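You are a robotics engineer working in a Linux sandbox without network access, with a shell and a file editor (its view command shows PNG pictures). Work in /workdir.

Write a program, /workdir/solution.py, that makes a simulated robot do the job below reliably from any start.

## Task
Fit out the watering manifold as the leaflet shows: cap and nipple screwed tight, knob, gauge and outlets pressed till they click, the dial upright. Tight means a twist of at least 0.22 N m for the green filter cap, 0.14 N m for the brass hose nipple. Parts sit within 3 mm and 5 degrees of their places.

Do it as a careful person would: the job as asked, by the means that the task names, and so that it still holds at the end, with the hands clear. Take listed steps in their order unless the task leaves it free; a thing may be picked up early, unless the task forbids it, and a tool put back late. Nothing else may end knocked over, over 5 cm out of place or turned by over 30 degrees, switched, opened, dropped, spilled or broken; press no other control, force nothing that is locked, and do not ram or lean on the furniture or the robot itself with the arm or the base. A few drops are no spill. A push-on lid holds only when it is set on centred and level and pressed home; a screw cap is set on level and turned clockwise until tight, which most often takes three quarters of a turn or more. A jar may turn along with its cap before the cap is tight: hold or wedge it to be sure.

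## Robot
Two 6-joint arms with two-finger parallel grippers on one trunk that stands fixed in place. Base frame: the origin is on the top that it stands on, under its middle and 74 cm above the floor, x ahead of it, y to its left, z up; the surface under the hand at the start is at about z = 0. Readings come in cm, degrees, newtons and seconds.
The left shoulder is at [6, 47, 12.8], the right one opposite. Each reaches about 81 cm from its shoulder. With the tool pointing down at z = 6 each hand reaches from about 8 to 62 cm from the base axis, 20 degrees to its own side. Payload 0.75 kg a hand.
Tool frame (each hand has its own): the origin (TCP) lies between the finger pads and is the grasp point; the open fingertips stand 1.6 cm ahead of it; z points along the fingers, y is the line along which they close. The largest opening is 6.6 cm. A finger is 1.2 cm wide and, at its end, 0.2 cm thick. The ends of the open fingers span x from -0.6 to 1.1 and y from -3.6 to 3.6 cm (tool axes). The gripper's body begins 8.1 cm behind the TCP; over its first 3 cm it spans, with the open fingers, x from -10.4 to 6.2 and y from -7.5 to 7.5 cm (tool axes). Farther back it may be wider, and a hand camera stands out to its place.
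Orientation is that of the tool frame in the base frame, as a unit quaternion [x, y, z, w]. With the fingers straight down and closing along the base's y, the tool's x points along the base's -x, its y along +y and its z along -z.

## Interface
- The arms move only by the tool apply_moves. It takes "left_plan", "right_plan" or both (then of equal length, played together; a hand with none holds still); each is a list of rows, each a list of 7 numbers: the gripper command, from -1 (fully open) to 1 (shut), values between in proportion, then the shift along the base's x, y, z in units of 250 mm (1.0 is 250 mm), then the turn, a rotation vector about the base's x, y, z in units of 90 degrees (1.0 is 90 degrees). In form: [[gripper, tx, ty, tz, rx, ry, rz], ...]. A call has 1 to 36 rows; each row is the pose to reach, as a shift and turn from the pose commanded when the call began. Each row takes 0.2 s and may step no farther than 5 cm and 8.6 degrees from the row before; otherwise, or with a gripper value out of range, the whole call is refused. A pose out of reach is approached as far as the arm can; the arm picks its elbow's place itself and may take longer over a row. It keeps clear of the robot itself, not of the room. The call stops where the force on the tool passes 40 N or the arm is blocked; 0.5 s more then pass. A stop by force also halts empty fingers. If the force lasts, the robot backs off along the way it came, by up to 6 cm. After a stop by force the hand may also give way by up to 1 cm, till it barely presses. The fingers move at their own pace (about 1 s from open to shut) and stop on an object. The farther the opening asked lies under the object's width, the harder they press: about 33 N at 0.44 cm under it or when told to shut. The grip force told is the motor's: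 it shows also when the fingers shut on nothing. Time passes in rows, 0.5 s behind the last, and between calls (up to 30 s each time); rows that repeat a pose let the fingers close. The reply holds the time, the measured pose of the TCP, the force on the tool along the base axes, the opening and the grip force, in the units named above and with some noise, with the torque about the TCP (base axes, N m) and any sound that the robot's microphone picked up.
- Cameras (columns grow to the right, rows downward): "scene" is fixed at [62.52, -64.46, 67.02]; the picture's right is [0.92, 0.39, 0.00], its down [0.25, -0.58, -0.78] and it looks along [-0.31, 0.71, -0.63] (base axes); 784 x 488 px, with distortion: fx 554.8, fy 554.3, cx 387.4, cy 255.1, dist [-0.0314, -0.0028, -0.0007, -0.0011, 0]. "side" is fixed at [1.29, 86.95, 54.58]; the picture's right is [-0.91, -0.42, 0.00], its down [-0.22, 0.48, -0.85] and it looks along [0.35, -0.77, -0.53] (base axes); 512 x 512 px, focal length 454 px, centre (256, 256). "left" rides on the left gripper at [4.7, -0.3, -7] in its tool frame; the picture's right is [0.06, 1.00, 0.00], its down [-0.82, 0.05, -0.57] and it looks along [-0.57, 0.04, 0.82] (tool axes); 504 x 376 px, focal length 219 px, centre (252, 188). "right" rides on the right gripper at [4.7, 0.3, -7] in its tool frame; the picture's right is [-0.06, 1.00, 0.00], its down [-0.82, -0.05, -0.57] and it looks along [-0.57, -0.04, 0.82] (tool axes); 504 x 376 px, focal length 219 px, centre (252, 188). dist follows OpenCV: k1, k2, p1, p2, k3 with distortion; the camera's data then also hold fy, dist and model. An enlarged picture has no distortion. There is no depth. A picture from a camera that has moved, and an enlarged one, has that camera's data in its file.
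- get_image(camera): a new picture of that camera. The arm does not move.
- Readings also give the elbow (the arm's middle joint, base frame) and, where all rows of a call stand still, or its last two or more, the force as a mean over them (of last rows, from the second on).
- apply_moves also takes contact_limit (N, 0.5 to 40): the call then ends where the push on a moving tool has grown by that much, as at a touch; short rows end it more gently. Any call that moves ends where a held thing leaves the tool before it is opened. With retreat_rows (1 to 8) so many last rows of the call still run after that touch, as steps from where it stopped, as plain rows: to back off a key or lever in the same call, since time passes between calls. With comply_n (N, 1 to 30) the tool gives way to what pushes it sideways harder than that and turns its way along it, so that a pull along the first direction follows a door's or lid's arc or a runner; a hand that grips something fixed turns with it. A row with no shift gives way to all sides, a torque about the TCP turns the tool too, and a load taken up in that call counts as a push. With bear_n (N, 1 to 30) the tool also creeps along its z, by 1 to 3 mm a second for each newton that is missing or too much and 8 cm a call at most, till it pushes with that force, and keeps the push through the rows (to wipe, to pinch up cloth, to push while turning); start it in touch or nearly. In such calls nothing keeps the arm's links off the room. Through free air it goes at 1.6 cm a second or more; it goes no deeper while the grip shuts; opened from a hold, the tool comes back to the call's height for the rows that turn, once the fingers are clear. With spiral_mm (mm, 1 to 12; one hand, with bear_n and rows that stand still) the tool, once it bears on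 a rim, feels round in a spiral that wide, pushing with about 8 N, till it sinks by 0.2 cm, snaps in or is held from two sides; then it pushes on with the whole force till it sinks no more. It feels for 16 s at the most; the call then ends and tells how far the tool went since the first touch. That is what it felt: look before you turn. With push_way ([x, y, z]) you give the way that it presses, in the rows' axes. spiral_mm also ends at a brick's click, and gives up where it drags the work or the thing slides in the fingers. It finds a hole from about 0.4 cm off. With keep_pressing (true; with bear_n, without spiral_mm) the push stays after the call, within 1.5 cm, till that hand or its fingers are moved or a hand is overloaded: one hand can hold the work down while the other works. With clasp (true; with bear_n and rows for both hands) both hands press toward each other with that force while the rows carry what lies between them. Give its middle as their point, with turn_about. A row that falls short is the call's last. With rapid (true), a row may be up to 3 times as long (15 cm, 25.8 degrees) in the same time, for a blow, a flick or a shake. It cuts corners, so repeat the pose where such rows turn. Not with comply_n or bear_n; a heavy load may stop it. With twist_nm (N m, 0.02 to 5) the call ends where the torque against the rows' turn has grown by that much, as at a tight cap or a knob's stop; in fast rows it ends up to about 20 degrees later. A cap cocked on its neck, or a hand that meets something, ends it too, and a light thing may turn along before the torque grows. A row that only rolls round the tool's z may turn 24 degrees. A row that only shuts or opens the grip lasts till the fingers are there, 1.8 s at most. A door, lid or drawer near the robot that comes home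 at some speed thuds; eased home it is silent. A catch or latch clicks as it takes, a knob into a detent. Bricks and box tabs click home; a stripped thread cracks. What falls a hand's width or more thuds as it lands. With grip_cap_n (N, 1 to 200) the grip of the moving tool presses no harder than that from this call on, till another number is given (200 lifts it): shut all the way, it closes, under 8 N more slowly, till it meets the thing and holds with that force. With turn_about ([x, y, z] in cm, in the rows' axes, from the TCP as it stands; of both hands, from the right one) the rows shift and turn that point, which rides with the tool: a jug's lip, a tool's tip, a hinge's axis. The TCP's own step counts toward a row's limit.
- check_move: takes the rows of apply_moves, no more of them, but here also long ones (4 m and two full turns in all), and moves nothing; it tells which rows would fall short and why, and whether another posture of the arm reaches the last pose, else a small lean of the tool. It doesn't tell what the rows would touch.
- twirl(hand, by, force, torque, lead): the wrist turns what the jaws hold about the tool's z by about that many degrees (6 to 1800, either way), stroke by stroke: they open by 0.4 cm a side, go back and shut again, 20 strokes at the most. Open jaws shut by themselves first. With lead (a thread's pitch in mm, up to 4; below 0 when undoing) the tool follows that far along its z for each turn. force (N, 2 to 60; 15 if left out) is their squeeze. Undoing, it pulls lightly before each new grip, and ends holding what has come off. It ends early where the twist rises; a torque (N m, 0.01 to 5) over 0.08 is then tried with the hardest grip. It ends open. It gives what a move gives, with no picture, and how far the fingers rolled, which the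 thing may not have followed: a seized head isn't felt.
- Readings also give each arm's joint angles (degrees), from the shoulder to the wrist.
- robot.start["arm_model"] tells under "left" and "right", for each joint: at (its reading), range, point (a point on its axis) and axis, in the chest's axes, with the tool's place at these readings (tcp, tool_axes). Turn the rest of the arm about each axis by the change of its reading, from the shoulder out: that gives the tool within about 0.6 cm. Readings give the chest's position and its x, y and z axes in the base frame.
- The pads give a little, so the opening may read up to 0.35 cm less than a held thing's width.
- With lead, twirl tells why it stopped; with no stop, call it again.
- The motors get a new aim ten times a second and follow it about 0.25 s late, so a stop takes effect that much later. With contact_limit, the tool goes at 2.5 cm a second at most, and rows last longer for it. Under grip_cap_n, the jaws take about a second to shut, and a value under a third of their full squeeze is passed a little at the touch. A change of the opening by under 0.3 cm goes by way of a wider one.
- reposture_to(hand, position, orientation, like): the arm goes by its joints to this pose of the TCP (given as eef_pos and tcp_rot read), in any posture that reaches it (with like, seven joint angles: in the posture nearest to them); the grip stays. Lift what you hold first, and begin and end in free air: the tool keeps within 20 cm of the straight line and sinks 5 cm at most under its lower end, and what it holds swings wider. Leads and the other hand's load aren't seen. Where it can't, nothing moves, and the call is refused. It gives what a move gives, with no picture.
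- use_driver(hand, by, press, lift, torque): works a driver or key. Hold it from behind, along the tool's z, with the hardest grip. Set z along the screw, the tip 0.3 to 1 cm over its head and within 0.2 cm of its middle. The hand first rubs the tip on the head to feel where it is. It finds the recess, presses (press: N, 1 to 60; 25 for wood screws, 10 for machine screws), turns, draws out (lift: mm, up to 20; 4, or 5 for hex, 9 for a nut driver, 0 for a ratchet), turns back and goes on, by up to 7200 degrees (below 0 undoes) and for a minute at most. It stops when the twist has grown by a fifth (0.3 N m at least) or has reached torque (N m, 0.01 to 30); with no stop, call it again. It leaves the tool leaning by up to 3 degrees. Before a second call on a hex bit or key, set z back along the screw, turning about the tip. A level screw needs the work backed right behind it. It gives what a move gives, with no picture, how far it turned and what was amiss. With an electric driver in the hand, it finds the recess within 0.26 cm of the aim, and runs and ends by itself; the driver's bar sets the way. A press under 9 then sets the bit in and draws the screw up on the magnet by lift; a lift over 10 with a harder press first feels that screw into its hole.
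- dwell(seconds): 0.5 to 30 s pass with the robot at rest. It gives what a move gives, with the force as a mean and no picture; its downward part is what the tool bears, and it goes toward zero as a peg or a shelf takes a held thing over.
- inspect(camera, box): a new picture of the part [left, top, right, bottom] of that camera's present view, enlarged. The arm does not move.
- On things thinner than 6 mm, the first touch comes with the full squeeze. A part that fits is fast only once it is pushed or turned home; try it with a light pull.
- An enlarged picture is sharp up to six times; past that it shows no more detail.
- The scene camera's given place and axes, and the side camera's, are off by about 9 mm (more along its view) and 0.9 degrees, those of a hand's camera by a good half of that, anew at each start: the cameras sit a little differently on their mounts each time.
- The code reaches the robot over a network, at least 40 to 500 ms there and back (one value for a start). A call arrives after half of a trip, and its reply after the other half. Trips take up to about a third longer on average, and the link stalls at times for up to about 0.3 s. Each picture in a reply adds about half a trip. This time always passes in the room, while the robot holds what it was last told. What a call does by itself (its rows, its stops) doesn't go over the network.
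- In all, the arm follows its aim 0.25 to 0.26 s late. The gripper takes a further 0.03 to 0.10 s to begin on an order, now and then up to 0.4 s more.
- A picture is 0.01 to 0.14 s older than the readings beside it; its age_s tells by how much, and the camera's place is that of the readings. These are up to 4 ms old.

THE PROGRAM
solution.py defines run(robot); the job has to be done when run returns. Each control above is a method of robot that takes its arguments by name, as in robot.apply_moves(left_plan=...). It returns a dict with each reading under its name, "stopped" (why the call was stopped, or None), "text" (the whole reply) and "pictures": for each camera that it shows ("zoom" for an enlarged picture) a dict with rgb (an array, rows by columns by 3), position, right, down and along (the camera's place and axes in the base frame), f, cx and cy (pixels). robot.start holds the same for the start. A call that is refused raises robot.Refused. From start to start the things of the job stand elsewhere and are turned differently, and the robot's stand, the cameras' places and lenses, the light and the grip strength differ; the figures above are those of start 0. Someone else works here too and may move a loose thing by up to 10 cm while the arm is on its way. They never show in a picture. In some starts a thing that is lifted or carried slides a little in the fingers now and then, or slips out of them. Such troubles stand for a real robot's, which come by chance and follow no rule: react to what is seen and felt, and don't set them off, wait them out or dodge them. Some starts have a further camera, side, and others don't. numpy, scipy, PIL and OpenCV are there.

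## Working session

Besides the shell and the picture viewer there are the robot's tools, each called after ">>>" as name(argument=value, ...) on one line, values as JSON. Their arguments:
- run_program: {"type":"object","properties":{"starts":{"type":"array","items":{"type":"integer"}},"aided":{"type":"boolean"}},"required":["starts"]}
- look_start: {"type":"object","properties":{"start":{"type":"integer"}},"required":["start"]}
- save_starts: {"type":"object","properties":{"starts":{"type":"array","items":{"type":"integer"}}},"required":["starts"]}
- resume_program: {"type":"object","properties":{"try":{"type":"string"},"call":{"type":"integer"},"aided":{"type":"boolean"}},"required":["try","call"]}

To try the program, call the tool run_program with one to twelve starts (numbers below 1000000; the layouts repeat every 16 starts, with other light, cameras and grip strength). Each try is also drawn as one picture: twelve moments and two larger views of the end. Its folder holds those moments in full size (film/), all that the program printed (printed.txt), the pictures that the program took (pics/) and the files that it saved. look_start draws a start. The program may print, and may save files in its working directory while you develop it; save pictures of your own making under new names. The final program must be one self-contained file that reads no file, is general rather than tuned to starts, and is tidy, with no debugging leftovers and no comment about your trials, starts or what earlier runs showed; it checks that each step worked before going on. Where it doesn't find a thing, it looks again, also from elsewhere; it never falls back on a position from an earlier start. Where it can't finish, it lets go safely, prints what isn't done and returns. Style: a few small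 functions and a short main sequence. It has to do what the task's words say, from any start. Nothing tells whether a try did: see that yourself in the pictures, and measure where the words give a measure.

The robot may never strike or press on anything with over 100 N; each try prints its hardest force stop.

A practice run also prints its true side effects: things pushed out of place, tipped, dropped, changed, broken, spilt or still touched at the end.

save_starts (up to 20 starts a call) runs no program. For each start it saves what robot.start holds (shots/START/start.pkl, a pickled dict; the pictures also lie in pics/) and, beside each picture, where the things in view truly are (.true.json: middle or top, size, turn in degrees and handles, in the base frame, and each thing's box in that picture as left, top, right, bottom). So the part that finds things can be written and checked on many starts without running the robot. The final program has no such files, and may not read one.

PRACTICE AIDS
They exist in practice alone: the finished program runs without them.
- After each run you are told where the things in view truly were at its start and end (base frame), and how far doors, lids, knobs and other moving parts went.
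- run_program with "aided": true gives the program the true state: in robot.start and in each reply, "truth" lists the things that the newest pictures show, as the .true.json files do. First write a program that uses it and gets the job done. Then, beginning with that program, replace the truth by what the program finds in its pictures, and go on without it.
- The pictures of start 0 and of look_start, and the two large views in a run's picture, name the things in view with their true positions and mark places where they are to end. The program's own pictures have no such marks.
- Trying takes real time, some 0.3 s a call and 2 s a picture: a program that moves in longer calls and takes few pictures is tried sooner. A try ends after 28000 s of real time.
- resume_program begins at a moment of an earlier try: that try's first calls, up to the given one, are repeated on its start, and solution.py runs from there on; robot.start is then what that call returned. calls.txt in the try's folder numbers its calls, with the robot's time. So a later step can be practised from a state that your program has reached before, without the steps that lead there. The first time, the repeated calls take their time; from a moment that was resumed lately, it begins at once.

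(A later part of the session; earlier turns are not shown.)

```bash
cd /workdir/dev/src; cat c_arm.py d_calib.py f_room.py
```

```text
# ---------------------------------------------------------------- the arms

# A finger in the tool frame, y counted from its inner face: its outline seen from the side, and its edges
# as the hand camera sees them.
PAD = np.array([(-2.44, 0, -5), (-.11, 0, 1.61), (.89, 0, 1.61), (1.84, 0, -3.2)])
FINGER_EDGES = np.array([[(.89, .15, 1.61), (1.4, 1.31, -.97)], [(.89, 0, 1.61), (-.11, 0, 1.61)],
                         [(-.11, 0, 1.61), (-1.28, .32, -1.7)]])
FINGER_HULL = np.array([(-.15, -.03, 1.66), (.93, -.03, 1.66), (.93, .25, 1.66), (2.05, 2.7, -3.6), (-2.6, .6, -5.2),
                        (-2.6, 4, -5.2), (1.5, 4.5, -5)])


def both_fingers(points, width):
    return [(points + [0, width / 2, 0]) * [1, side, 1] for side in (1, -1)]


class Arm:
    """One arm: its kinematics, its calibration and its moves. Poses given to it and by it are true ones."""

    def __init__(self, link, name):
        self.link, self.name, self.side = link, name, 1 if name == 'left' else -1
        model = link.reading['arm_model'][name]
        shoulder, elbow, wrist = np.array(model['point'])[[1, 3, 5]]
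        self.shoulder = shoulder + [0, 0, link.reading['chest position'][2]]
        self.lengths = norm(elbow - shoulder), norm(wrist - elbow), norm(model['tcp'] - wrist)
        self.limits = radians(np.array(model['range'])[[0, 1, 3, 4, 5, 6]])
        self.limits[1:3] += (self.solve(self.read_pose())[1:3] - radians(model['at'])[[1, 3]])[:, None]
        self.limits[[3, 4], 0], self.limits[3, 1] = radians([-100, 18]), radians(100)
        self.design_mount = self.mount = inv(self.read_pose()) @ camera_pose(link.reading['pictures'][name])
        self.offsets = np.zeros(6)
        self.opening, self.table_tone = 6.6, None

    def forward(self, joints):
        waist, shoulder, elbow, twist, bend, roll = joints
        upper = turn(waist * Z) @ turn(shoulder * Y)
        fore = upper @ turn(elbow * Y)
        hand = fore @ turn(twist * Z) @ turn(bend * Y) @ turn(roll * Z)
        return pose(hand, self.shoulder + np.c_[upper[:, 2], fore[:, 2], hand[:, 2]] @ self.lengths)

    def solve(self, tool):
        """The joint angles for a tool pose; the arm is stretched out where it does not reach."""
        upper, fore, hand = self.lengths
        x, y, z = tool[:3, 3] - hand * tool[:3, 2] - self.shoulder
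        elbow = np.arccos(np.clip((x * x + y * y + z * z - upper ** 2 - fore ** 2) / (2 * upper * fore), -1, 1))
        shoulder = np.arctan2(np.hypot(x, y), z) - np.arctan2(fore * np.sin(elbow), upper + fore * np.cos(elbow))
        waist = np.arctan2(y, x)
        wrist = (turn(waist * Z) @ turn((shoulder + elbow) * Y)).T @ tool[:3, :3]
        return np.array([waist, shoulder, elbow, np.arctan2(wrist[1, 2], wrist[0, 2]),
                         np.arccos(np.clip(wrist[2, 2], -1, 1)), np.arctan2(wrist[2, 1], -wrist[2, 0])])

    def slack(self, tool):
        """How far the pose keeps the joints from their ends and from a straight elbow; negative beyond them."""
        joints = self.solve(tool)
        return min(joints[2] - radians(20), *(joints - self.limits[:, 0]), *(self.limits[:, 1] - radians(4) - joints),
                   joints[5] - self.limits[5, 0] - radians(4))

    def read_pose(self):
        reading = self.link.reading
        return pose(Rotation.from_quat(reading[self.name + '_tcp_rot']).as_matrix(), reading[self.name + '_eef_pos'])

    @property
    def tool(self):
        return self.forward(self.solve(self.read_pose()) + self.offsets)

    @property
    def width(self):
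        return self.link.reading[self.name + '_width']

    @property
    def roll(self):
        return self.solve(self.read_pose())[5]

    @property
    def twist(self):
        """The torque (N m) that holds the tool back from rolling clockwise."""
        return -self.read_pose()[:3, 2] @ self.link.reading[self.name + '_moment']

    def play(self, steps, **options):
        """Run rows given as turns and shifts from the pose last commanded."""
        rows = [[float(v) for v in (1 - self.opening / 3.3, *step[3:] / 25, *step[:3] / radians(90))] for step in steps]
        return self.link.call('apply_moves', **{self.name + '_plan': rows}, **options)

    def follow(self, tools):
        """Pass through tool poses, one a row."""
        for k in range(0, len(tools), 36):
            start = self.read_pose()
            steps = [step_between(start, self.forward(self.solve(tool) - self.offsets)) for tool in tools[k:k + 36]]
            reply = self.play(steps)
            if reply['stopped'] or 'out of reach' in reply['text']:
                break
        return reply

    def ease(self, goal, point, gain=1):
        """Back off and ease in to where `point` (tool frame) is at the goal pose.

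        The joints stick, but they come to rest alike when they arrive alike, and then go on straight down.
        """
        tool = self.tool
        miss = np.r_[step_between(tool, goal)[:3], put(goal, point) - put(tool, point)] * gain
        back = np.r_[radians(3) * unit((tool[:3, 3] - self.shoulder) * [1, 1, 0]), 2.5 * Z]
        count = int(max(norm((miss + back)[3:]) / 3, norm((miss + back)[:3]) / radians(6))) + 1
        steps = [*np.linspace(0, miss + back, count + 1)[1:], *(miss + k * back for k in (1, .6, .25, .08, 0))]
        self.demand(self.play([step - np.r_[0, 0, 0, np.cross(step[:3], tool[:3, :3] @ point)] for step in steps]))

    def settle(self, goal, point, across=.08):
        """Ease in again and again till `point` is where it would be at the goal pose."""
        for gain in (1, 1, .7, .7, .7):
            miss = put(goal, point) - put(self.tool, point)
            if norm(miss[:2]) < across and abs(miss[2]) < .25:
                break
            self.ease(goal, point, gain)

    def sink(self, depth, pace=.5, **options):
        """Go straight down from the pose last commanded; up for a negative depth."""
        count = int(abs(depth) / pace) + 1
        return self.play([np.r_[0, 0, 0, -depth * Z] * (k + 1) / count for k in range(count)], **options)

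    def spin(self, angle, depth=0, pace=radians(20), **options):
        """Roll the tool about its own axis, clockwise for a positive angle, and go down by `depth` meanwhile."""
        count, step = int(abs(angle) / pace) + 1, np.r_[angle * self.read_pose()[:3, 2], -depth * Z]
        return self.play([step * (k + 1) / count for k in range(count)], **options)

    def bear(self, force, rows=6, **options):
        return self.play([np.zeros(6)] * rows, bear_n=force, push_way=[0, 0, -1], **options)

    def demand(self, reply):
        if reply['stopped']:
            raise Trouble(f'the {self.name} arm was stopped: {reply["stopped"]}')

    def grip(self, opening, **options):
        self.opening = float(np.clip(opening, 0, 6.6))
        return self.play([np.zeros(6)], **options)

    def look(self, point=None, span=0):
        """A picture: the whole view, or enlarged to about `span` cm around a point."""
        if point is None:
            return Picture(self.link.call('get_image', camera=self.name)['pictures'][self.name], self)
        lens = self.link.lenses[self.name]
        size = np.array(lens['rgb'].shape[1::-1])
        x, y, depth = put(inv(self.tool @ self.mount), point)
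        half = size / 2 / np.clip(size[1] * depth / lens['f'] / span, 1.2, 6)
        middle = np.clip(np.array([x, y]) / depth * lens['f'] + [lens['cx'], lens['cy']], half, size - half)
        box = [int(v) for v in (*middle - half, *middle + half)]
        return Picture(self.link.call('inspect', camera=self.name, box=box)['pictures']['zoom'], self)


class Link:
    """The robot, with its latest readings, the number of clicks it has heard, and where its hands were at each pop."""

    def __init__(self, robot):
        self.robot, self.reading, self.lenses = robot, robot.start, robot.start['pictures']
        self.clicks, self.pops = 0, []

    def call(self, name, **arguments):
        try:
            reply = getattr(self.robot, name)(**arguments)
        except self.robot.Refused as refusal:
            raise Trouble(f'{name} was refused: {refusal}')
        if 'left_eef_pos' in reply:
            self.reading = reply
        heard = str(reply.get('heard'))
        self.clicks += 'snap' in heard or 'click' in heard
        if 'pop' in heard:
            self.pops.append([self.reading['left_eef_pos'], self.reading['right_eef_pos']])
        return reply


def joint_path(arm, tools, pace=1.):
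    """Rows that lead through the tool poses with the joints moving evenly, easing off at the end."""
    corners = [arm.solve(tool) for tool in tools]
    joints = np.vstack([np.linspace(a, b, 12, endpoint=False) for a, b in zip(corners, corners[1:])] + corners[-1:])
    poses = [arm.forward(q) for q in joints]
    steps = np.array([step_between(a, b) for a, b in zip(poses, poses[1:])])
    rows = np.maximum(norm(steps[:, 3:], axis=1) / 4.2, norm(steps[:, :3], axis=1) / radians(7.8))
    rows = np.r_[0, np.cumsum(rows)] / pace
    marks = np.r_[np.linspace(0, max(rows[-1] - .6, 0), int(rows[-1] + .4) + 1)[1:], max(rows[-1] - .15, 0), rows[-1]]
    return [arm.forward([np.interp(mark, rows, column) for column in joints.T]) for mark in marks]


# ---------------------------------------------------------------- calibration

class Calibration:
    """The manifold's pose, the arms' joint offsets and the cameras' mounts, from all sightings so far."""

    DOUBT = np.r_[np.tile(np.r_[radians([1.5, .7, .7, 4, 4, 4]), radians([.6] * 3), [.6] * 3], 2), 1, 50, 50, .02]

    def __init__(self, arms):
        self.arms, self.values = arms, np.zeros(28)
        self.sightings, self.fingers = {}, []
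        self.guess = self.manifold = None

    def adopt(self, values):
        for arm, own in zip(self.arms, values[:24].reshape(2, 12)):
            arm.offsets, arm.mount = own[:6], nudged(arm.design_mount, own[6:])
        if self.guess is not None:
            self.manifold = nudged(self.guess, np.r_[0, 0, values[24:]])

    def miss(self, picture):
        """How far a sighting is from what the calibration predicts, in units of its own uncertainty."""
        arm, (seen, anchor, weight, _) = picture.arm, self.sightings[picture]
        camera = arm.forward(picture.joints + arm.offsets) @ arm.mount
        return weight @ step_between(camera @ seen @ anchor, self.manifold @ anchor)

    def misfit(self, values):
        self.adopt(values)
        misses = [self.miss(picture) for picture in self.sightings]
        misses += [weight @ step_between(arm.mount @ seen, np.eye(4)) for arm, seen, weight in self.fingers]
        return np.concatenate([values / self.DOUBT] + [miss / (1 + miss @ miss / 40) ** .35 for miss in misses])

    def update(self):
        self.values = least_squares(self.misfit, self.values, x_scale=np.minimum(self.DOUBT, 1), max_nfev=8, ftol=1e-3).x
        self.adopt(self.values)

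    @staticmethod
    def weight(information, transfer, noise):
        spread = transfer @ inv(information + 1e-3 * np.eye(6)) @ transfer.T + np.diag(np.repeat(noise, 3) ** 2)
        return np.linalg.cholesky(inv(spread)).T

    def note_manifold(self, picture, frame, spans, count=3000):
        """Search a picture for the manifold around a frame, and keep the best sighting of that picture."""
        picture.place()
        frame, share, information = locate(MANIFOLD, frame, [picture], spans, count)
        points, transfer = MANIFOLD.edges(picture, frame)[0], np.eye(6)
        if len(points) > 500 and share > self.sightings.get(picture, [.45])[-1]:
            if self.guess is None:
                self.guess = pose(turn(np.arctan2(frame[1, 0], frame[0, 0]) * Z), frame[:3, 3] * [1, 1, 0])
            transfer[3:, :3] = np.cross(frame[:3, :3] @ points.mean(0), np.eye(3))
            weight = self.weight(information, transfer, (radians(.12), .03))
            self.sightings[picture] = inv(picture.camera) @ frame, pose(place=points.mean(0)), weight, share
            self.update()

    def note_fingers(self, picture):
        """Take in where a picture shows the fingertips."""
        shape = Shape([], np.vstack(both_fingers(FINGER_EDGES, picture.width)), .05)
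        picture.covered[:] = 0
        frame, share, information = locate(shape, picture.tool, [picture], (.005, .005, .005, 1, 1, 1), 10000)
        if share > .6:
            weight = self.weight(information, np.kron(np.eye(2), picture.tool[:3, :3].T), (radians(.2), .015))
            self.fingers.append((picture.arm, inv(picture.camera) @ frame, weight))
            self.update()
        return share

    def agreeing(self, arm):
        return [picture for picture in self.sightings if picture.arm is arm and norm(self.miss(picture)) < 4.5]


# ---------------------------------------------------------------- keeping clear

CELL, CORNER, GRID = .25, np.array([-20., -85.]), (420, 680)
MARGINS, CROWDING = (0, .25, .5, 1, 1.75), (np.inf, 8, 4, 1.5, .4, 0)


def cells(points):
    """Row and column of the table's grid under each point."""
    index = np.clip((np.asarray(points)[..., :2] - CORNER) / CELL + .5, 0, np.array(GRID) - 1).astype(int)
    return index[..., 0], index[..., 1]


def stamp(heights, points, radius, top):
    """Raise the height map to `top` within `radius` of the points' convex hull."""
    hull, area = cv2.convexHull(np.int32(np.c_[cells(points)][:, ::-1])), np.zeros(GRID, np.uint8)
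    cv2.fillConvexPoly(area, hull, 1)
    cv2.polylines(area, [hull], True, 1, max(1, int(2 * radius / CELL + .5)))
    np.maximum(heights, area * np.float32(top), out=heights)


def surface(kind, frame=np.eye(4), count=16):
    """Points on the circles of a part's profile."""
    angles = np.linspace(0, 2 * np.pi, count, endpoint=False)
    return put(frame, [(r * x, r * y, z) for r, z in PROFILES[kind] for x, y in zip(np.cos(angles), np.sin(angles))])


def block_points(xs, ys, zs, spacing=1.3):
    """Points on the faces of a box."""
    ticks = [np.linspace(a, b, int((b - a) / spacing) + 2) for a, b in (xs, ys, zs)]
    points = np.array(list(product(*ticks)))
    return points[((points == points.min(0)) | (points == points.max(0))).any(1)]


HAND_BODY = np.vstack([block_points((-3.8, 3.8), (-7.7, 7.7), (-11, -7.7)), block_points((3, 6.5), (-2, 2), (-8, -5.3)),
                       block_points((-10.8, 6.5), (-4, 4), (-12, -7.7), 1.7),
                       block_points((-4.5, 4.5), (-4.5, 4.5), (-23, -13), 3)])
FINGER_BODY = np.array([(-.11 - .35 * back + x * (1 + .55 * back), y * (.15 + .45 * back), 1.61 - back)
                        for back in (0, .5, 1, 1.7, 2.5, 3.5, 4.5, 6, 7.5) for x in (0, .5, 1) for y in (0, .5, 1)])


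def hand_points(opening):
    return np.vstack([HAND_BODY, *both_fingers(FINGER_BODY, opening)])


class Room:
    """The heights of everything that the hands must keep off, widened by several margins."""

    def __init__(self, heights):
        kernels = [cv2.getStructuringElement(cv2.MORPH_ELLIPSE, (2 * int(m / CELL) + 1,) * 2) for m in MARGINS]
        self.heights, self.widened = heights, np.array([cv2.dilate(heights, kernel) for kernel in kernels])

    def clearance(self, points):
        """How many of the margins the points keep."""
        return int((self.widened[(slice(None), *cells(points))] <= points[:, 2]).all(1).sum())


def fixed_heights(arms, manifold, leaflets):
    """The robot, the manifold, the leaflets, the wall behind them, and the neighbours' things at both ends."""
    x, y = np.float32(CORNER[:, None, None] + CELL * np.indices(GRID))
    wall = min(leaflet[0, 3] for leaflet in leaflets) + LEAFLET_TO_WALL - 1
    heights = np.select([x > wall, y > 61, y < -53], [99, 9, 10])
    for leaflet in leaflets:
        behind, beside = np.moveaxis(put(inv(leaflet), np.dstack([x, y, 0 * x]))[..., :2], 2, 0)
        slope = np.minimum((behind + 1) / LEAFLET_DEPTH, 1) * LEAFLET_TOP
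        heights = np.float32(np.maximum(heights, slope * (abs(beside) < LEAFLET_HALF + .7)))
    stamp(heights, [(0, 0)], 5.5, 5)
    stamp(heights, [(0, 0), (-10, 0)], 4, 99)
    for arm in arms:
        for radius, top in ((10.8, 1), (7.5, 18)):
            stamp(heights, [arm.shoulder], radius, top)
    if manifold is not None:
        stamp(heights, put(manifold, list(product((-PLATE_X, PLATE_X), (-PLATE_Y, PLATE_Y), [0]))), 0, PLATE_TOP)
        for start, end, radius in PIPES:
            stamp(heights, put(manifold, [(*start, 0), (*end, 0)]), radius, PIPE_Z + radius)
        for profile, at in UPRIGHTS:
            for radius, top in profile[1:4:2]:
                stamp(heights, put(manifold, [(*at, 0)]), radius, top)
    return heights


def raised(arm, tool, height):
    """A reachable pose at `height`, as nearly over the given one as can be."""
    outward = unit((tool[:3, 3] - arm.shoulder) * [1, 1, 0])
    poses = [shifted(tool, max(height - tool[2, 3], 0) * Z + k * outward) for k in sorted(range(-20, 11), key=abs)]
    return next((each for each in poses if arm.slack(each) > -radians(3)), tool)


def travel(arm, goal, room, load=np.zeros((0, 3))):
    """Move to a tool pose by whichever of several ways keeps the hand and its load clearest."""
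    points = np.vstack([hand_points(max(arm.width, arm.opening)), load])
    middle = pose(tool_axes(0, 0), (30, 25 * arm.side, 24))

    def cost(way):
        tools = joint_path(arm, way, .4)
        crowding = np.array([len(MARGINS) - room.clearance(put(tool, points) - 1.5 * Z) for tool in tools])
        return (crowding ** 2).sum() + .05 * len(tools)

    for heights in ((0, 15, 20, 26), (0, 15, 20), (0, 15)):
        ways = [[arm.tool, raised(arm, arm.tool, height), *via, raised(arm, goal, height), goal]
                for via in ([], [middle]) for height in heights]
        arm.demand(arm.follow(joint_path(arm, min(ways, key=cost))))
        if norm(arm.tool[:3, 3] - goal[:3, 3]) < 3 and norm(step_between(arm.tool, goal)[:3]) < radians(10):
            return
        say('   not arrived', step_between(arm.tool, goal), 'call', len(LOG))  #dev
    raise Trouble(f'the {arm.name} arm did not arrive')
```

```bash
cd /workdir/dev/src; cat g_plan.py h_survey.py
```

```text
# ---------------------------------------------------------------- choosing grasps

# For each part: the height of the grip point, the width there, and how far the fingertips reach below it.
GRIPS = {'ring': (.5, 4.6, .2), 'screen': (5.05, 2.42, .7), 'cap': (2.8, 4.7, 1.4), 'nipple': (1.2, 2.86, .6),
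         'knob': (2.55, 3, .55), 'gauge': (3, 4, .65), 'plug': (2.45, 1.6, .55), 'dripper': (2.4, 1.9, .5),
         'mister': (5.7, 1.54, .8)}
YAWS = radians(np.arange(0, 360, 15))
LEANS = radians([-35, -25, -12, 0, 10, 20, 30, 40, 46, 52])
# Ways to take a part that is hemmed in: their cost, the play between the open fingers and it, and a shift along x and z.
SQUEEZES = [(1.5, .8, 0, 0), (2.5, .8, .3, 0), (2.5, .8, -.3, 0), (3, .8, 0, -.25), (4, .8, .3, -.25), (4, .8, -.3, -.25)]


class Part:
    """A part and where it is: the frame has its origin at the foot and z along the axis."""

    def __init__(self, kind, frame):
        self.kind, self.frame, self.shape, self.seated = kind, frame, SHAPES[kind], False
        self.radius, self.height = np.max(PROFILES[kind], axis=0)
        self.width = GRIPS[kind][1]

    @property
    def middle(self):
        return put(self.frame, self.height / 2 * Z)

    @property
    def points(self):
        return surface(self.kind, self.frame)

    @property
    def upright(self):
        return self.frame[2, 2] > np.cos(radians(6))

    def is_on(self, seat, gap):
        """Whether the part stands on its seat or at most `gap` above it."""
        x, y, z = (self.frame - seat)[:3, 3]
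        return self.upright and np.hypot(x, y) < .8 and -1 < z < gap


def pad_point(down, depth):
    """The middle of the pad at `depth` above its lowest corner, for a direction `down` in the tool frame."""
    levels = PAD @ down
    lowest = levels.argmax()
    sides = (slice(None, lowest + 1), slice(None, lowest - 1, -1))
    return np.mean([[np.interp(levels[lowest] - depth, levels[side], c) for c in PAD[side].T] for side in sides], axis=0)


class Grasp(NamedTuple):
    """A way to take a part, with the fingers closing across its axis."""
    arm: Arm
    yaw: float
    lean: float
    play: float = 1.3
    x: float = 0
    z: float = 0

    def opening(self, part):
        return min(part.width + self.play, 6.6)

    def tool(self, part):
        height, _, depth = GRIPS[part.kind]
        axis, axes = part.frame[:3, 2], tool_axes(self.yaw, self.lean)
        axes = turn(np.cross(axes[:, 1], unit(axes[:, 1] - (axes[:, 1] @ axis) * axis))) @ axes
        if axis[2] < .8 and part.kind != 'ring':
            depth = min(depth + .3, put(part.frame, height * Z)[2] - part.points[:, 2].min() - .25)
        pad = pad_point(-axes[2], max(depth + self.z, .2))
        if part.kind in TIGHT and self.lean == 0:
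            pad[0] = 0
        return pose(axes, put(part.frame, height * Z) - axes @ (pad - self.x * X))


def pose_cost(arm, tool, points, room):
    """How unwelcome a tool pose is, with the approach from above; infinite where it cannot be used."""
    slack = min(arm.slack(tool), arm.slack(shifted(tool, 4 * Z)) + radians(5)) if tool[2, 2] < -.5 else -1
    if slack < 0:
        return np.inf
    joints = arm.solve(tool)
    crowding = CROWDING[room.clearance(put(tool, points))]
    posture = 6 * max(0, radians(20) - slack) + .25 * abs(joints[5] - joints[0]) + .3 * abs(joints[3])
    return crowding + posture + 4 * (np.arcsin(-tool[2, 0]) - radians(8)) ** 2


def picks(arms, part, room):
    """The usable grasps of a part where it lies, with their costs, cheapest first."""
    axis, found = part.frame[:3, 2], []
    yaws = YAWS if abs(axis[2]) > .98 else np.arctan2(axis[1], axis[0]) + np.array([0, np.pi])
    for extra, *squeeze in [(0,)] + SQUEEZES:
        if sum(cost < extra + 1.5 for cost, _ in found) < 3:
            grasps = [Grasp(*choice, *squeeze) for choice in product(arms, yaws, LEANS)]
            points = hand_points(grasps[0].opening(part))
            found += [(extra + pose_cost(grasp.arm, grasp.tool(part), points, room), grasp) for grasp in grasps]
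    return sorted((each for each in found if each[0] < np.inf), key=itemgetter(0))


def best_goal(arm, part, held, goals, room):
    """Of the (cost, frame) that `goals` lists for a part held like this, the cheapest with the hand's cost added."""
    points, to_tool, best = hand_points(part.width + .8), inv(held), (np.inf, None)
    for cost, goal in goals(held):
        if cost < best[0]:
            best = min(best, (cost + pose_cost(arm, goal @ to_tool, points, room), goal), key=itemgetter(0))
    return best


def best_grasp(part, grasps, goals, room):
    """The least cost of bringing the part to one of the goals, and the grasp that does it."""
    least, best, tried = np.inf, None, set()
    for cost, grasp in sorted(grasps, key=itemgetter(0)):
        alike = grasp.arm, grasp.lean, grasp.yaw * (part.kind == 'gauge' or not part.upright)
        if alike not in tried and cost < least:
            tried.add(alike)
            cost += best_goal(grasp.arm, part, inv(grasp.tool(part)) @ part.frame, goals, room)[0]
            if cost < least:
                least, best = cost, grasp
    return least, best


def seat_goals(part, seat):
    """The part on its seat, turned any way; but the gauge with its dial upright."""
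    return lambda held: [(0, seat @ pose(turn(yaw * Z))) for yaw in (YAWS[:1] if part.kind == 'gauge' else YAWS)]


def rest_goals(part, room, taker, tries):
    """The part on a free spot: upright if it can be, else lying so that `taker` can stand it up.

    A squat part rights itself from a tilt. After earlier `tries`, lying is less welcome and other spots are chosen.
    """
    free = cv2.distanceTransform(np.uint8(room.heights == 0), cv2.DIST_L2, 3) * CELL
    middle = np.array([19., 4 * taker.side, 0]) + [(0, 0, 0), (0, 0, 0), (3, 18 * taker.side, 0), (0, -9 * taker.side, 0)][tries % 4]
    spots = [middle + (x, y, 0) for x in range(-6, 6) for y in range(-12, 13)]
    spot = max(spots, key=lambda spot: min(free[cells(spot)], 8) - .1 * norm(spot - middle))
    heading = turn(radians(60) * taker.side * (-1) ** (tries // 3) * Z) @ X
    tilts = {0: 8 * (part.kind == 'mister'), 90: 6 + 4 * tries, -90: 6 + 4 * tries, 180: 20 + 4 * tries}
    if part.kind in TIGHT or part.kind == 'ring':
        tilts.update({10: 1, -10: 1, 20: 2.5, -20: 2.5, 30: 4, -30: 4})

    def goals(held):
        square = turn(np.arctan2(held[1, 0], held[1, 1]) * Z)
        for (tilt, cost), yaw in product(tilts.items(), YAWS):
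            frame = pose(turn(yaw * Z) @ turn(radians(tilt) * Y) @ square)
            points = surface(part.kind, frame)
            place = spot - np.r_[points[:, :2].mean(0), points[:, 2].min()]
            yield cost + 3 * (abs(tilt) == 90) * norm(frame[:3, 2] - heading), shifted(frame, place)
    return goals


# ---------------------------------------------------------------- finding the parts

# Each colour's hue (degrees) and the contrast with its surroundings that counts as clear; white and dark have no hue.
COLOURS = {'red': (0, .4), 'orange': (-40, .2), 'yellow': (-82, .35), 'green': (-148, .2), 'blue': (125, .2),
           'white': (None, .12), 'dark': (None, -.25), 'wood': (-55, .15)}
COLOURS_OF = {'dripper': ['red'], 'ring': ['orange'], 'screen': ['yellow'], 'nipple': ['yellow'], 'cap': ['green'],
              'mister': ['blue'], 'gauge': ['white', 'dark'], 'plug': ['white'], 'knob': ['dark']}
BRIGHTNESS = {'gauge': (-9, 9), 'plug': (-.5, 9), 'knob': (-9, -.15)}  # of the parts that have no hue, against the table
TABLE_TINT = np.float32([0, -.08, -.09])
SUPPORTS = np.array([0, PLATE_TOP, BLOCK_TOP])
LEVELS = np.arange(.4, 6.5, .7)
VOXELS = np.stack(np.meshgrid(np.arange(0, 68, .5), np.arange(-64, 64, .5), LEVELS, indexing='ij'), -1, dtype=np.float32)


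def tints(tone, arm):
    """Brightness against the table, redness and blueness; the table's known tint takes out the camera's colour cast."""
    return (tone - arm.table_tone) @ np.float32([[1 / 3, 1, 0], [1 / 3, -1, -1], [1 / 3, 0, 1]]) + TABLE_TINT


def strength(tint):
    return np.hypot(tint[..., 1], tint[..., 2])


def hue_axis(colour):
    return np.float32([0, np.cos(radians(COLOURS[colour][0])), np.sin(radians(COLOURS[colour][0]))])


def has_hue(tint, colour):
    return tint @ hue_axis(colour) > .9 * np.maximum(strength(tint), COLOURS[colour][1])


def colour_maps(picture):
    """For each pixel and colour, from 0 to 1, how clearly it has that colour and stands out from what is around."""
    own = tints(picture.tone, picture.arm)
    contrast = own - tints(np.log(cv2.medianBlur(picture.rgb, 41).astype(np.float32) + 20), picture.arm)
    maps = {}
    for name, (degrees, clear) in COLOURS.items():
        if degrees is None:
            maps[name] = contrast[..., 0] / clear * (strength(own) < .12)
        else:
            maps[name] = (own if name == 'wood' else contrast) @ hue_axis(name) / clear * has_hue(own, name)
    in_shade = contrast @ unit(-TABLE_TINT) / .08 * (own[..., 0] > BRIGHTNESS['plug'][0]) * (strength(own) < .1)
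    maps['white'] = np.maximum(maps['white'], in_shade)
    return np.clip(np.dstack(list(maps.values())) * 2 - 1, 0, 1)


def colour_votes(pictures, fixtures):
    """For each voxel and colour, the share of the views that see that colour there."""
    points = VOXELS.reshape(-1, 3)
    votes, views = np.zeros((len(points), len(COLOURS)), np.float32), np.full(len(points), .3, np.float32)
    for picture in pictures:
        picture.place()
        for hull in fixtures:
            picture.cover(hull)
        offsets = points - np.float32(picture.camera[:3, 3])
        distance = norm(offsets, axis=1)
        seen = np.nonzero((distance < 60) & (-offsets[:, 2] > .4 * distance))[0]
        seen = seen[picture.shows(points[seen])]
        column, row = np.int32(picture.project(points[seen])[0] + .5).T
        weight = np.minimum(35 / distance[seen], 1) ** 3
        votes[seen] += colour_maps(picture)[row, column] * weight[:, None]
        views[seen] += weight
        picture.place()
    return dict(zip(COLOURS, (votes / views[:, None]).T.reshape(-1, *VOXELS.shape[:3])))


def likely_places(kind, votes):
    """Where the votes suggest a part of a kind: (score, middle of its coloured body)."""
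    radius = np.max(PROFILES[kind], axis=0)[0]
    reach = np.hypot(*np.mgrid[-7:8, -7:8]) / 2
    stencil = np.float32((reach <= radius) & (reach >= (kind == 'ring') * 1.8))
    if kind in BRIGHTNESS:
        score = cv2.filter2D(votes, -1, stencil / stencil.sum())
        score = 1.5 * (score - .8 * cv2.dilate(score, np.uint8(abs(reach - radius - 1.4) < .3)))
    else:
        rim = np.float32((abs(reach - radius - .9) < .5) | (reach < (kind == 'ring') * 1.2))
        score = cv2.filter2D(votes ** 2, -1, stencil / stencil.sum() - .5 * rim / rim.sum())
    top = score.max(2)
    peaks = np.argwhere((top == cv2.dilate(top, np.ones((7, 7)))) & (top > .05))
    for i, j in peaks:
        near = np.s_[max(i - 5, 0):i + 6, max(j - 5, 0):j + 6]
        weights = np.maximum(score[near] - .6 * top[i, j], 0)[..., None]
        yield top[i, j], (VOXELS[near] * weights).sum((0, 1, 2)) / weights.sum()


def manifold_hulls(manifold):
    """Point sets whose convex hulls make up the manifold's pipework."""
    ring = np.array([(np.cos(a), np.sin(a), 0) for a in np.arange(8) * np.pi / 4])
    hulls = [np.vstack([ring * (profile[i][0] + .1) + (*at, z) for z in (PLATE_TOP, profile[i][1] + .1)])
             for profile, at in UPRIGHTS for i in (1, 3)]
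    for start, end, radius in PIPES:
        across = ring @ np.array([np.cross(unit(np.r_[np.subtract(end, start), 0]), Z), Z, Z]) * (radius + .1)
        hulls.append(np.vstack([across + (*at, PIPE_Z) for at in (start, end)]))
    return [put(manifold, hull) for hull in hulls]


def block_heights(votes):
    """A height map of the wooden blocks, from the votes for their colour."""
    tops = cv2.morphologyEx(np.uint8(votes[..., abs(LEVELS - BLOCK_TOP).argmin()] > .5), cv2.MORPH_CLOSE, np.ones((5, 5)))
    tops, heights = cv2.morphologyEx(tops, cv2.MORPH_OPEN, np.ones((9, 9))), np.zeros(GRID, np.float32)
    count, labels = cv2.connectedComponents(tops)
    for label in range(1, count):
        stamp(heights, VOXELS[labels == label, 0], .25, BLOCK_TOP)
    return heights


def table_tone(pictures):
    spots = VOXELS[24:90:3, 40:220:3, 0].reshape(-1, 3)
    return np.median(np.vstack([sample(p.tone, p.project(spots)[0][None])[0][p.shows(spots)] for p in pictures]), axis=0)


def nearest_views(pictures, place):
    """The five nearest pictures that show a place from above."""
    around = place + np.array([(2, 2, 0), (-2, 2, 0), (2, -2, 0), (-2, -2, 0), (0, 0, 2)])
    views = [p for p in pictures if p.shows(around).all() and unit(p.camera[:3, 3] - place)[2] > .5]
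    return sorted(views, key=lambda picture: norm(picture.camera[:3, 3] - place))[:5]


def places_on_plate(kind, votes, pictures, manifold):
    """Like `likely_places`, but by outline: a part without a hue does not stand out against the manifold."""
    for y in (-15, -5, 5, 15) * (kind in BRIGHTNESS):
        middle = manifold @ pose(place=(0, y, PLATE_TOP))
        views, spans = nearest_views(pictures, middle[:3, 3]), (0, 0, 0, PLATE_X, 5.5, 0)
        for frame in search(SHAPES[kind], middle, views, spans, 3000, manifold[:3, :3], (.4, .25, .15))[:3]:
            frame, share, _ = fit(SHAPES[kind], frame, views, (.35, .15), FREE_SHIFT)
            place = Part(kind, frame).middle
            vote = votes.flat[norm(VOXELS - place, axis=-1).argmin()]
            if share > .45 and vote > .5:
                yield vote / 2, place


def candidates(kind, votes, pictures, manifold, taken, remembered):
    """The parts of a kind that the pictures suggest, each with a score for colour, outline and having been near before."""
    places, shape, votes = [], SHAPES[kind], np.max([votes[colour] for colour in COLOURS_OF[kind]], axis=0)
    for score, place in sorted([*likely_places(kind, votes), *places_on_plate(kind, votes, pictures, manifold)],
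                               key=itemgetter(0), reverse=True):
        if taken[cells(place)] < max(place[2], 2) and all(norm((place - other)[:2]) > 1.5 for _, other in places):
            places.append((score, place))
    for score, place in places[:12]:
        distances = [norm((part.middle - place)[:2]) for part in remembered]
        starts = [pose(place=(*place[:2], z)) for z in SUPPORTS]
        starts += [part.frame for part, distance in zip(remembered, distances) if distance < 3]
        views = nearest_views(pictures, place)
        frame, share, _ = max((fit(shape, start, views, (.5, .35, .2, .15), FREE_SHIFT) for start in starts), key=itemgetter(1))
        if share < .4:
            frame = pose(place=place - shape.ends.mean(0))
        yield share + score / 2 - .015 * np.clip(min(distances, default=0) - 8, 0, 20), Part(kind, frame)


def likeness(part, frame, picture):
    """From 0 to 1, how well a picture shows a part at about this frame, in outline and in colour."""
    frame, share, _ = locate(part.shape, frame, [picture], (.02, .02, .02, .7, .7, .2), 1000)
    if share == 0:
        return 0
    points, normals = part.shape.edges(picture, frame)
    both_sides = picture.project(put(frame, points))[0] + np.multiply.outer([-4, 4], normals)
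    tint = tints(sample(picture.tone, both_sides), picture.arm)
    if part.kind in BRIGHTNESS:
        low, high = BRIGHTNESS[part.kind]
        coloured = (strength(tint) < .1) & (low < tint[..., 0]) & (tint[..., 0] < high)
    else:
        coloured = has_hue(tint, COLOURS_OF[part.kind][0])
    return share * min(coloured.any(0).mean() / .85, 1)


def recognise(part, pictures):
    """Fit a part to close pictures: as it was thought to lie, or else with its axis any way. Returns likeness and frame."""
    def attempt(axes, swing, along):
        start = pose(axes, part.middle - axes[:, 2] * part.height / 2)
        frame, share, _ = locate(part.shape, start, pictures, (swing, swing, 0, 1.5, 1.5, along), 2000, axes)
        return share * (surface(part.kind, frame)[:, 2].min() > -.8), frame

    def judged(attempts, count):
        frames = [polish(part.shape, frame, pictures, (.05,) * 3 + (.2,) * 3)[:2]
                  for _, frame in sorted(attempts, key=itemgetter(0))[-count:]]
        return [(np.mean([likeness(part, frame, picture) for picture in pictures]), share, frame) for frame, share in frames]

    found = judged([attempt(part.frame[:3, :3] @ turn(flip * X), .04, 1.2) for flip in (0, np.pi)], 2)
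    if max(found, key=itemgetter(0))[0] < .66:
        ways = [turn(2.4 * k * Z) @ turn(np.arccos(1 - (k + .5) / 25) * Y) for k in range(50)]
        found += judged([attempt(axes, .25, 1 + part.height / 4) for axes in ways], 3)
    say('   likeness', ' '.join('%.2f/%.2f/%.0f' % (a, b, np.degrees(np.arccos(f[2, 2]))) for a, b, f in found))  #dev
    score, _, frame = max(found, key=lambda each: each[0] + each[1])
    if part.kind in LAID_IN and frame[2, 2] < 0:
        frame = frame @ pose(turn(np.pi * X), part.height * Z)
    return score, frame


FREE_SHIFT = (.001, .001, .001, .5, .5, .15)
DIAL = np.array([(x, y, 3.9) for x, y in product(np.arange(-1.8, 1.8, .04), repeat=2) if np.hypot(x, y) < 1.75])
ARCS_APART, ARCS_HEADING = 1.98, radians(39.3)


def dial_arcs(picture, frame):
    """How far a gauge's green arc lies from its red one, in the gauge's frame."""
    tone = sample(picture.tone, picture.project(put(frame, DIAL))[0][None])[0]
    redness = tone[:, 0] - tone[:, 1] - np.median(tone[:, 0] - tone[:, 1])
    green, red = redness <= np.percentile(redness, 5) / 2, redness >= np.percentile(redness, 97.5) / 2
    return DIAL[green].mean(0) - DIAL[red].mean(0)


def by_dial(picture, frame):
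    """A gauge's frame, turned about its axis so that x points to the top of the dial."""
    x, y, _ = dial_arcs(picture, frame)
    say('   dial %.2f %.1f' % (np.hypot(x, y), np.degrees(np.arctan2(y, x) - ARCS_HEADING)))  #dev
    if abs(np.hypot(x, y) - ARCS_APART) > .2:
        raise Trouble('the dial could not be read')
    return frame @ pose(turn((np.arctan2(y, x) - ARCS_HEADING) * Z))
```

```bash
cd /workdir/dev/src; cat i_bench.py
```

```text
# ---------------------------------------------------------------- the work place

# Views of the manifold for the left arm (mirrored for the right): place along it, yaw, lean, distance.
MANIFOLD_VIEWS = ((0, 0, 20, 17), (0, -50, 25, 15), (3, -100, 0, 15), (10, -40, -10, 14), (5, 70, 10, 15))
# Views of the table likewise: x, y, yaw, lean.
TABLE_VIEWS = ((16, 12, 0, -8), (20, 32, -40, -15), (31, 10, -90, 5), (34, 21, -90, 0), (34, 33, -90, 0), (34, 45, -90, 0),
               (32, 57, -90, 0), (45, 48, -20, 0), (47, 30, 0, 0))


class Bench:
    """The robot and all that it knows of its work place."""

    def __init__(self, robot):
        self.link = Link(robot)
        self.arms = [Arm(self.link, 'left'), Arm(self.link, 'right')]
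        self.calibration = Calibration(self.arms)
        self.leaflets = [pose(place=(47.5, y, 0)) for y in (-63, -21, 21, 63)]  # kept off all along till they are seen
        self.clutter = np.zeros(GRID, np.float32)
        self.parts, self.runners_up, self.mistaken = [], [], []
        self.hold, self.fastened, self.mishaps, self.relays = None, set(), 0, 0
        self.random = np.random.default_rng(0)

    @property
    def manifold(self):
        return self.calibration.manifold

    def loose(self, kind=None):
        return [part for part in self.parts if not part.seated and kind in (None, part.kind)]

    def doubt(self, part):
        self.mistaken.append(Part(part.kind, part.frame))

    def doubts(self, part):
        """How often such a part was looked for or reached for in vain at this place."""
        return sum(other.kind == part.kind and norm(other.middle - part.middle) < 2 for other in self.mistaken)

    def fixed_heights(self):
        return fixed_heights(self.arms, self.manifold, self.leaflets)

    def room(self, without=None, also=()):
        heights = np.maximum(self.fixed_heights(), self.clutter)
        for part in (*self.parts, *also):
            if part is not without:
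                stamp(heights, part.points, 0, part.points[:, 2].max())
        return Room(heights)

    def park(self, arm):
        goal = pose(tool_axes(0, 0), (30, 50 * arm.side, 26))
        if norm(arm.tool[:3, 3] - goal[:3, 3]) > 8:
            travel(arm, goal, self.room())

    def go(self, arm, goal):
        """Move one arm, with the other one out of its way."""
        self.park(self.arms[arm.side > 0])
        if self.hold:
            travel(arm, goal, self.room(self.hold.part), surface(self.hold.part.kind, self.hold.held))
        else:
            travel(arm, goal, self.room())

    def close_up(self, arm, part, margin=4):
        picture = arm.look(part.middle, max(part.height, 2 * part.radius) + margin)
        picture.blockers = [(MANIFOLD, self.manifold)] + [
            (other.shape, other.frame) for other in self.parts if other is not part and norm(other.middle - part.middle) < 12]
        return picture

    def as_seen(self, arm, seat):
        """A frame on the manifold, corrected by where the arm's camera sees the manifold now, if it sees it well."""
        picture = arm.look()
        picture.blockers = [(part.shape, part.frame) for part in self.parts if norm(part.middle - seat[:3, 3]) < 25]
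        frame, share, _ = fit(MANIFOLD, self.manifold, [picture], (.3, .2, .1, .1), (.006,) * 3 + (.2,) * 3)
        seen = frame @ inv(self.manifold) @ seat
        say('   manifold %.2f' % share, (seen - seat)[:3, 3])  #dev
        return seen if share > .45 and norm((seen - seat)[:3, 3]) < .4 else seat


def calibrate(bench, arm):
    """Learn where an arm's hand and camera truly are from its fingers and from views of the manifold."""
    calibration = bench.calibration
    for x, y in ((30, 10), (27, 0), (33, 18), (25, 12)):
        bench.go(arm, pose(tool_axes(0, radians(12)), (x, y * arm.side, 28)))
        for opening in (3, 6.6):
            arm.grip(opening)
            calibration.note_fingers(arm.look(put(arm.tool, .8 * Z), opening + 1))
        pictures = [arm.look()]
        if bench.manifold is None:
            calibration.note_manifold(pictures[0], pose(place=(35, 4, 0)), (.09, .09, .3, 8, 15, 1.2), 30000)
        else:
            calibration.note_manifold(pictures[0], bench.manifold, (.09, .09, .2, 4, 4, 1.5), 15000)
        if bench.manifold is None:
            continue
        for y, yaw, lean, distance in MANIFOLD_VIEWS:
            axes = tool_axes(radians(yaw * arm.side), radians(lean))
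            goal = pose(axes, put(bench.manifold, (0, y * arm.side, 4)) - axes @ (1.5, 0, distance))
            inward = unit((arm.shoulder - goal[:3, 3]) * [1, 1, 0])
            bench.go(arm, next((shifted(goal, k * inward) for k in range(30)
                                if arm.slack(shifted(goal, k * inward)) > radians(5)), goal))
            pictures.append(arm.look())
            calibration.note_manifold(pictures[-1], bench.manifold, (.08, .08, .1, 2.5, 2.5, 1.5), 8000)
        for picture in pictures:
            if picture not in calibration.agreeing(arm):
                calibration.note_manifold(picture, bench.manifold, (.02, .02, .02, .6, .6, .6))
        say(arm.name, ' '.join('%.2f/%.1f' % (calibration.sightings[p][-1], norm(calibration.miss(p))) if p in calibration.sightings else '-' for p in pictures), len(calibration.fingers))  #dev
        _pk.dump((calibration.guess, calibration.values), open('cal.pkl', 'wb'))  #dev
        if len(calibration.agreeing(arm)) >= 4 and any(seen_by is arm for seen_by, _, _ in calibration.fingers):
            return
    raise Trouble(f'the {arm.name} camera did not find the manifold')


def find_leaflets(bench, pictures):
    """Narrow the keep-out along the wall to the leaflet behind the manifold and its neighbour on the right."""
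    found = []
    for y, span in ((bench.manifold[1, 3], 12), (-66, 8)):
        guess = pose(place=(52, y, 0))
        views = sorted(pictures, key=lambda picture: -picture.shows(put(guess, LEAFLET.creases[:, :3])).sum())[:8]
        found.append(locate(LEAFLET, guess, views, (0, 0, .08, 6, span, 0), 10000))
    say('leaflets', [(f[0][:2, 3], round(f[1], 2)) for f in found])  #dev
    if found[0][1] > .2:
        bench.leaflets = [found[0][0], found[1][0] if found[1][1] > .2 else pose(place=(found[0][0][0, 3] - 1, -60, 0))]


def view_table(bench):
    """Pictures of the whole table from both hands, each time from somewhat other places."""
    pictures, scatter = [], min(len(bench.mistaken), 2)
    for arm in sorted(bench.arms, key=lambda arm: abs(arm.tool[1, 3])):
        arm.grip(6.6)
        for x, y, yaw, lean in TABLE_VIEWS:
            dx, dy, dyaw = bench.random.uniform(-1, 1, 3) * scatter * (1, 1.5, 8)
            bench.go(arm, pose(tool_axes(radians(yaw * arm.side + dyaw), radians(lean)), (x + dx, y * arm.side + dy, 28)))
            pictures.append(arm.look())
    return pictures


def survey(bench):
    """Look the table over and note the likeliest place of each part that is still loose, and what else stands about."""
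    pictures = view_table(bench)
    if len(bench.leaflets) > 2:
        find_leaflets(bench, pictures + list(bench.calibration.sightings))
    seated = [part for part in bench.parts if part.seated]
    for arm in bench.arms:
        arm.table_tone = table_tone([picture for picture in pictures if picture.arm is arm])
    fixtures = manifold_hulls(bench.manifold) + [(part.points - part.middle) * 1.1 + part.middle for part in seated]
    votes, taken = colour_votes(pictures, fixtures), bench.fixed_heights()
    wanted = Counter(kind for kind, _, _ in STEPS) - Counter(part.kind for part in seated)
    found = [(score - .15 * min(bench.doubts(part), 3), part) for kind in wanted
             for score, part in candidates(kind, votes, pictures, bench.manifold, taken, bench.loose(kind))]
    bench.parts, bench.runners_up, bench.clutter = seated, [], block_heights(votes['wood'])
    for score, part in sorted(found, key=itemgetter(0), reverse=True):
        gap = min((norm(other.middle - part.middle) for other in bench.parts), default=99)
        if wanted[part.kind] > 0 and gap > 1.5:
            wanted[part.kind] -= 1
            bench.parts.append(part)
            say('  found', part.kind, part.frame[:3, 3], round(score, 2))  #dev
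        elif gap > 2.5 and score > .3:
            bench.runners_up.append(part)
            if part.kind == 'nipple' and score > .45 and gap > 5:
                stamp(bench.clutter, part.points, 0, part.height)


def viewpoints(bench, part):
    """An arm and two tool poses from which its camera sees a part closely and from different sides."""
    room, around, points, views = bench.room(), bench.room(part).heights, hand_points(6.6), []
    for arm, yaw, lean in product(bench.arms, YAWS[::2], radians([-20, 0, 15, 30])):
        axes = tool_axes(yaw, lean)
        tool = pose(axes, part.middle - (part.height / 2 + 6.5) * axes[:, 2])
        sight = np.linspace(part.middle, (tool @ arm.mount)[:3, 3], 30)
        cost = pose_cost(arm, tool, points, room) + (around[cells(sight)] > sight[:, 2] - 1).sum() / 4 - 3 * lean
        if cost < np.inf:
            views.append((cost, arm, tool, unit(sight[-1] - sight[0])))
    pairs = [(a[0] + b[0] + 10 * max(a[3] @ b[3] - .6, 0) + .3 * norm(a[1].solve(a[2]) - b[1].solve(b[2])), a[1], a[2], b[2])
             for a, b in combinations(views, 2) if a[1] is b[1]]
    if not pairs:
        raise Trouble(f'a {part.kind} lies out of reach')
    pairs = sorted(pairs, key=itemgetter(0))[:1 + 15 * bench.mishaps]
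    return pairs[bench.random.integers(len(pairs))][1:]


def study(bench, part):
    """Look at a part closely and settle just how it lies; returns whether it is there."""
    (arm, *tools), pictures = viewpoints(bench, part), []
    arm.opening = 6.6
    for tool in tools:
        bench.go(arm, tool)
        pictures.append(bench.close_up(arm, part, 5))
    score, frame = recognise(part, pictures)
    middle = Part(part.kind, frame).middle
    in_pipework = part.kind in BRIGHTNESS and bench.fixed_heights()[cells(middle)] > middle[2] + .5
    say(' study', part.kind, arm.name, 'share %.2f' % score, frame[:3, 3], 'axis', frame[:3, 2], tr(part), 'call', len(LOG))  #dev
    if score < .58 or in_pipework:
        bench.doubt(part)
        return False
    part.frame = frame
    if part.upright:
        part.frame = pose(place=frame[:3, 3])
    gaps = SUPPORTS - part.points[:, 2].min()
    part.frame = shifted(part.frame, min(gaps, key=abs) * (abs(gaps).min() < .35) * Z)
    if part.kind == 'gauge' and part.upright:
        frame = locate(part.shape, part.frame, pictures[-1:], (.02, .02, .001, .7, .7, .2), 1000)[0]
        part.frame = pose(by_dial(pictures[-1], frame)[:3, :3], part.frame[:3, 3])
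    return True


def find(bench, kind, seat):
    """A loose part of a kind, looked at closely. Where it is not as last seen, the table is looked over again."""
    def choices():
        return sorted(bench.loose(kind), key=lambda part: (
            not part.is_on(seat, 1.5), bench.doubts(part), abs(part.frame[0, 3] - bench.manifold[0, 3])))

    for part in choices()[:1]:
        if (part.is_on(seat, 1.5) or bench.doubts(part) % 3 < 2) and study(bench, part):
            return part
    survey(bench)
    for part in choices() + [part for part in bench.runners_up if part.kind == kind][:2]:
        if study(bench, part):
            if part not in bench.parts:
                bench.parts = [other for other in bench.parts if other not in choices()[-1:]] + [part]
            return part
    raise Trouble(f'no {kind} was found')
```

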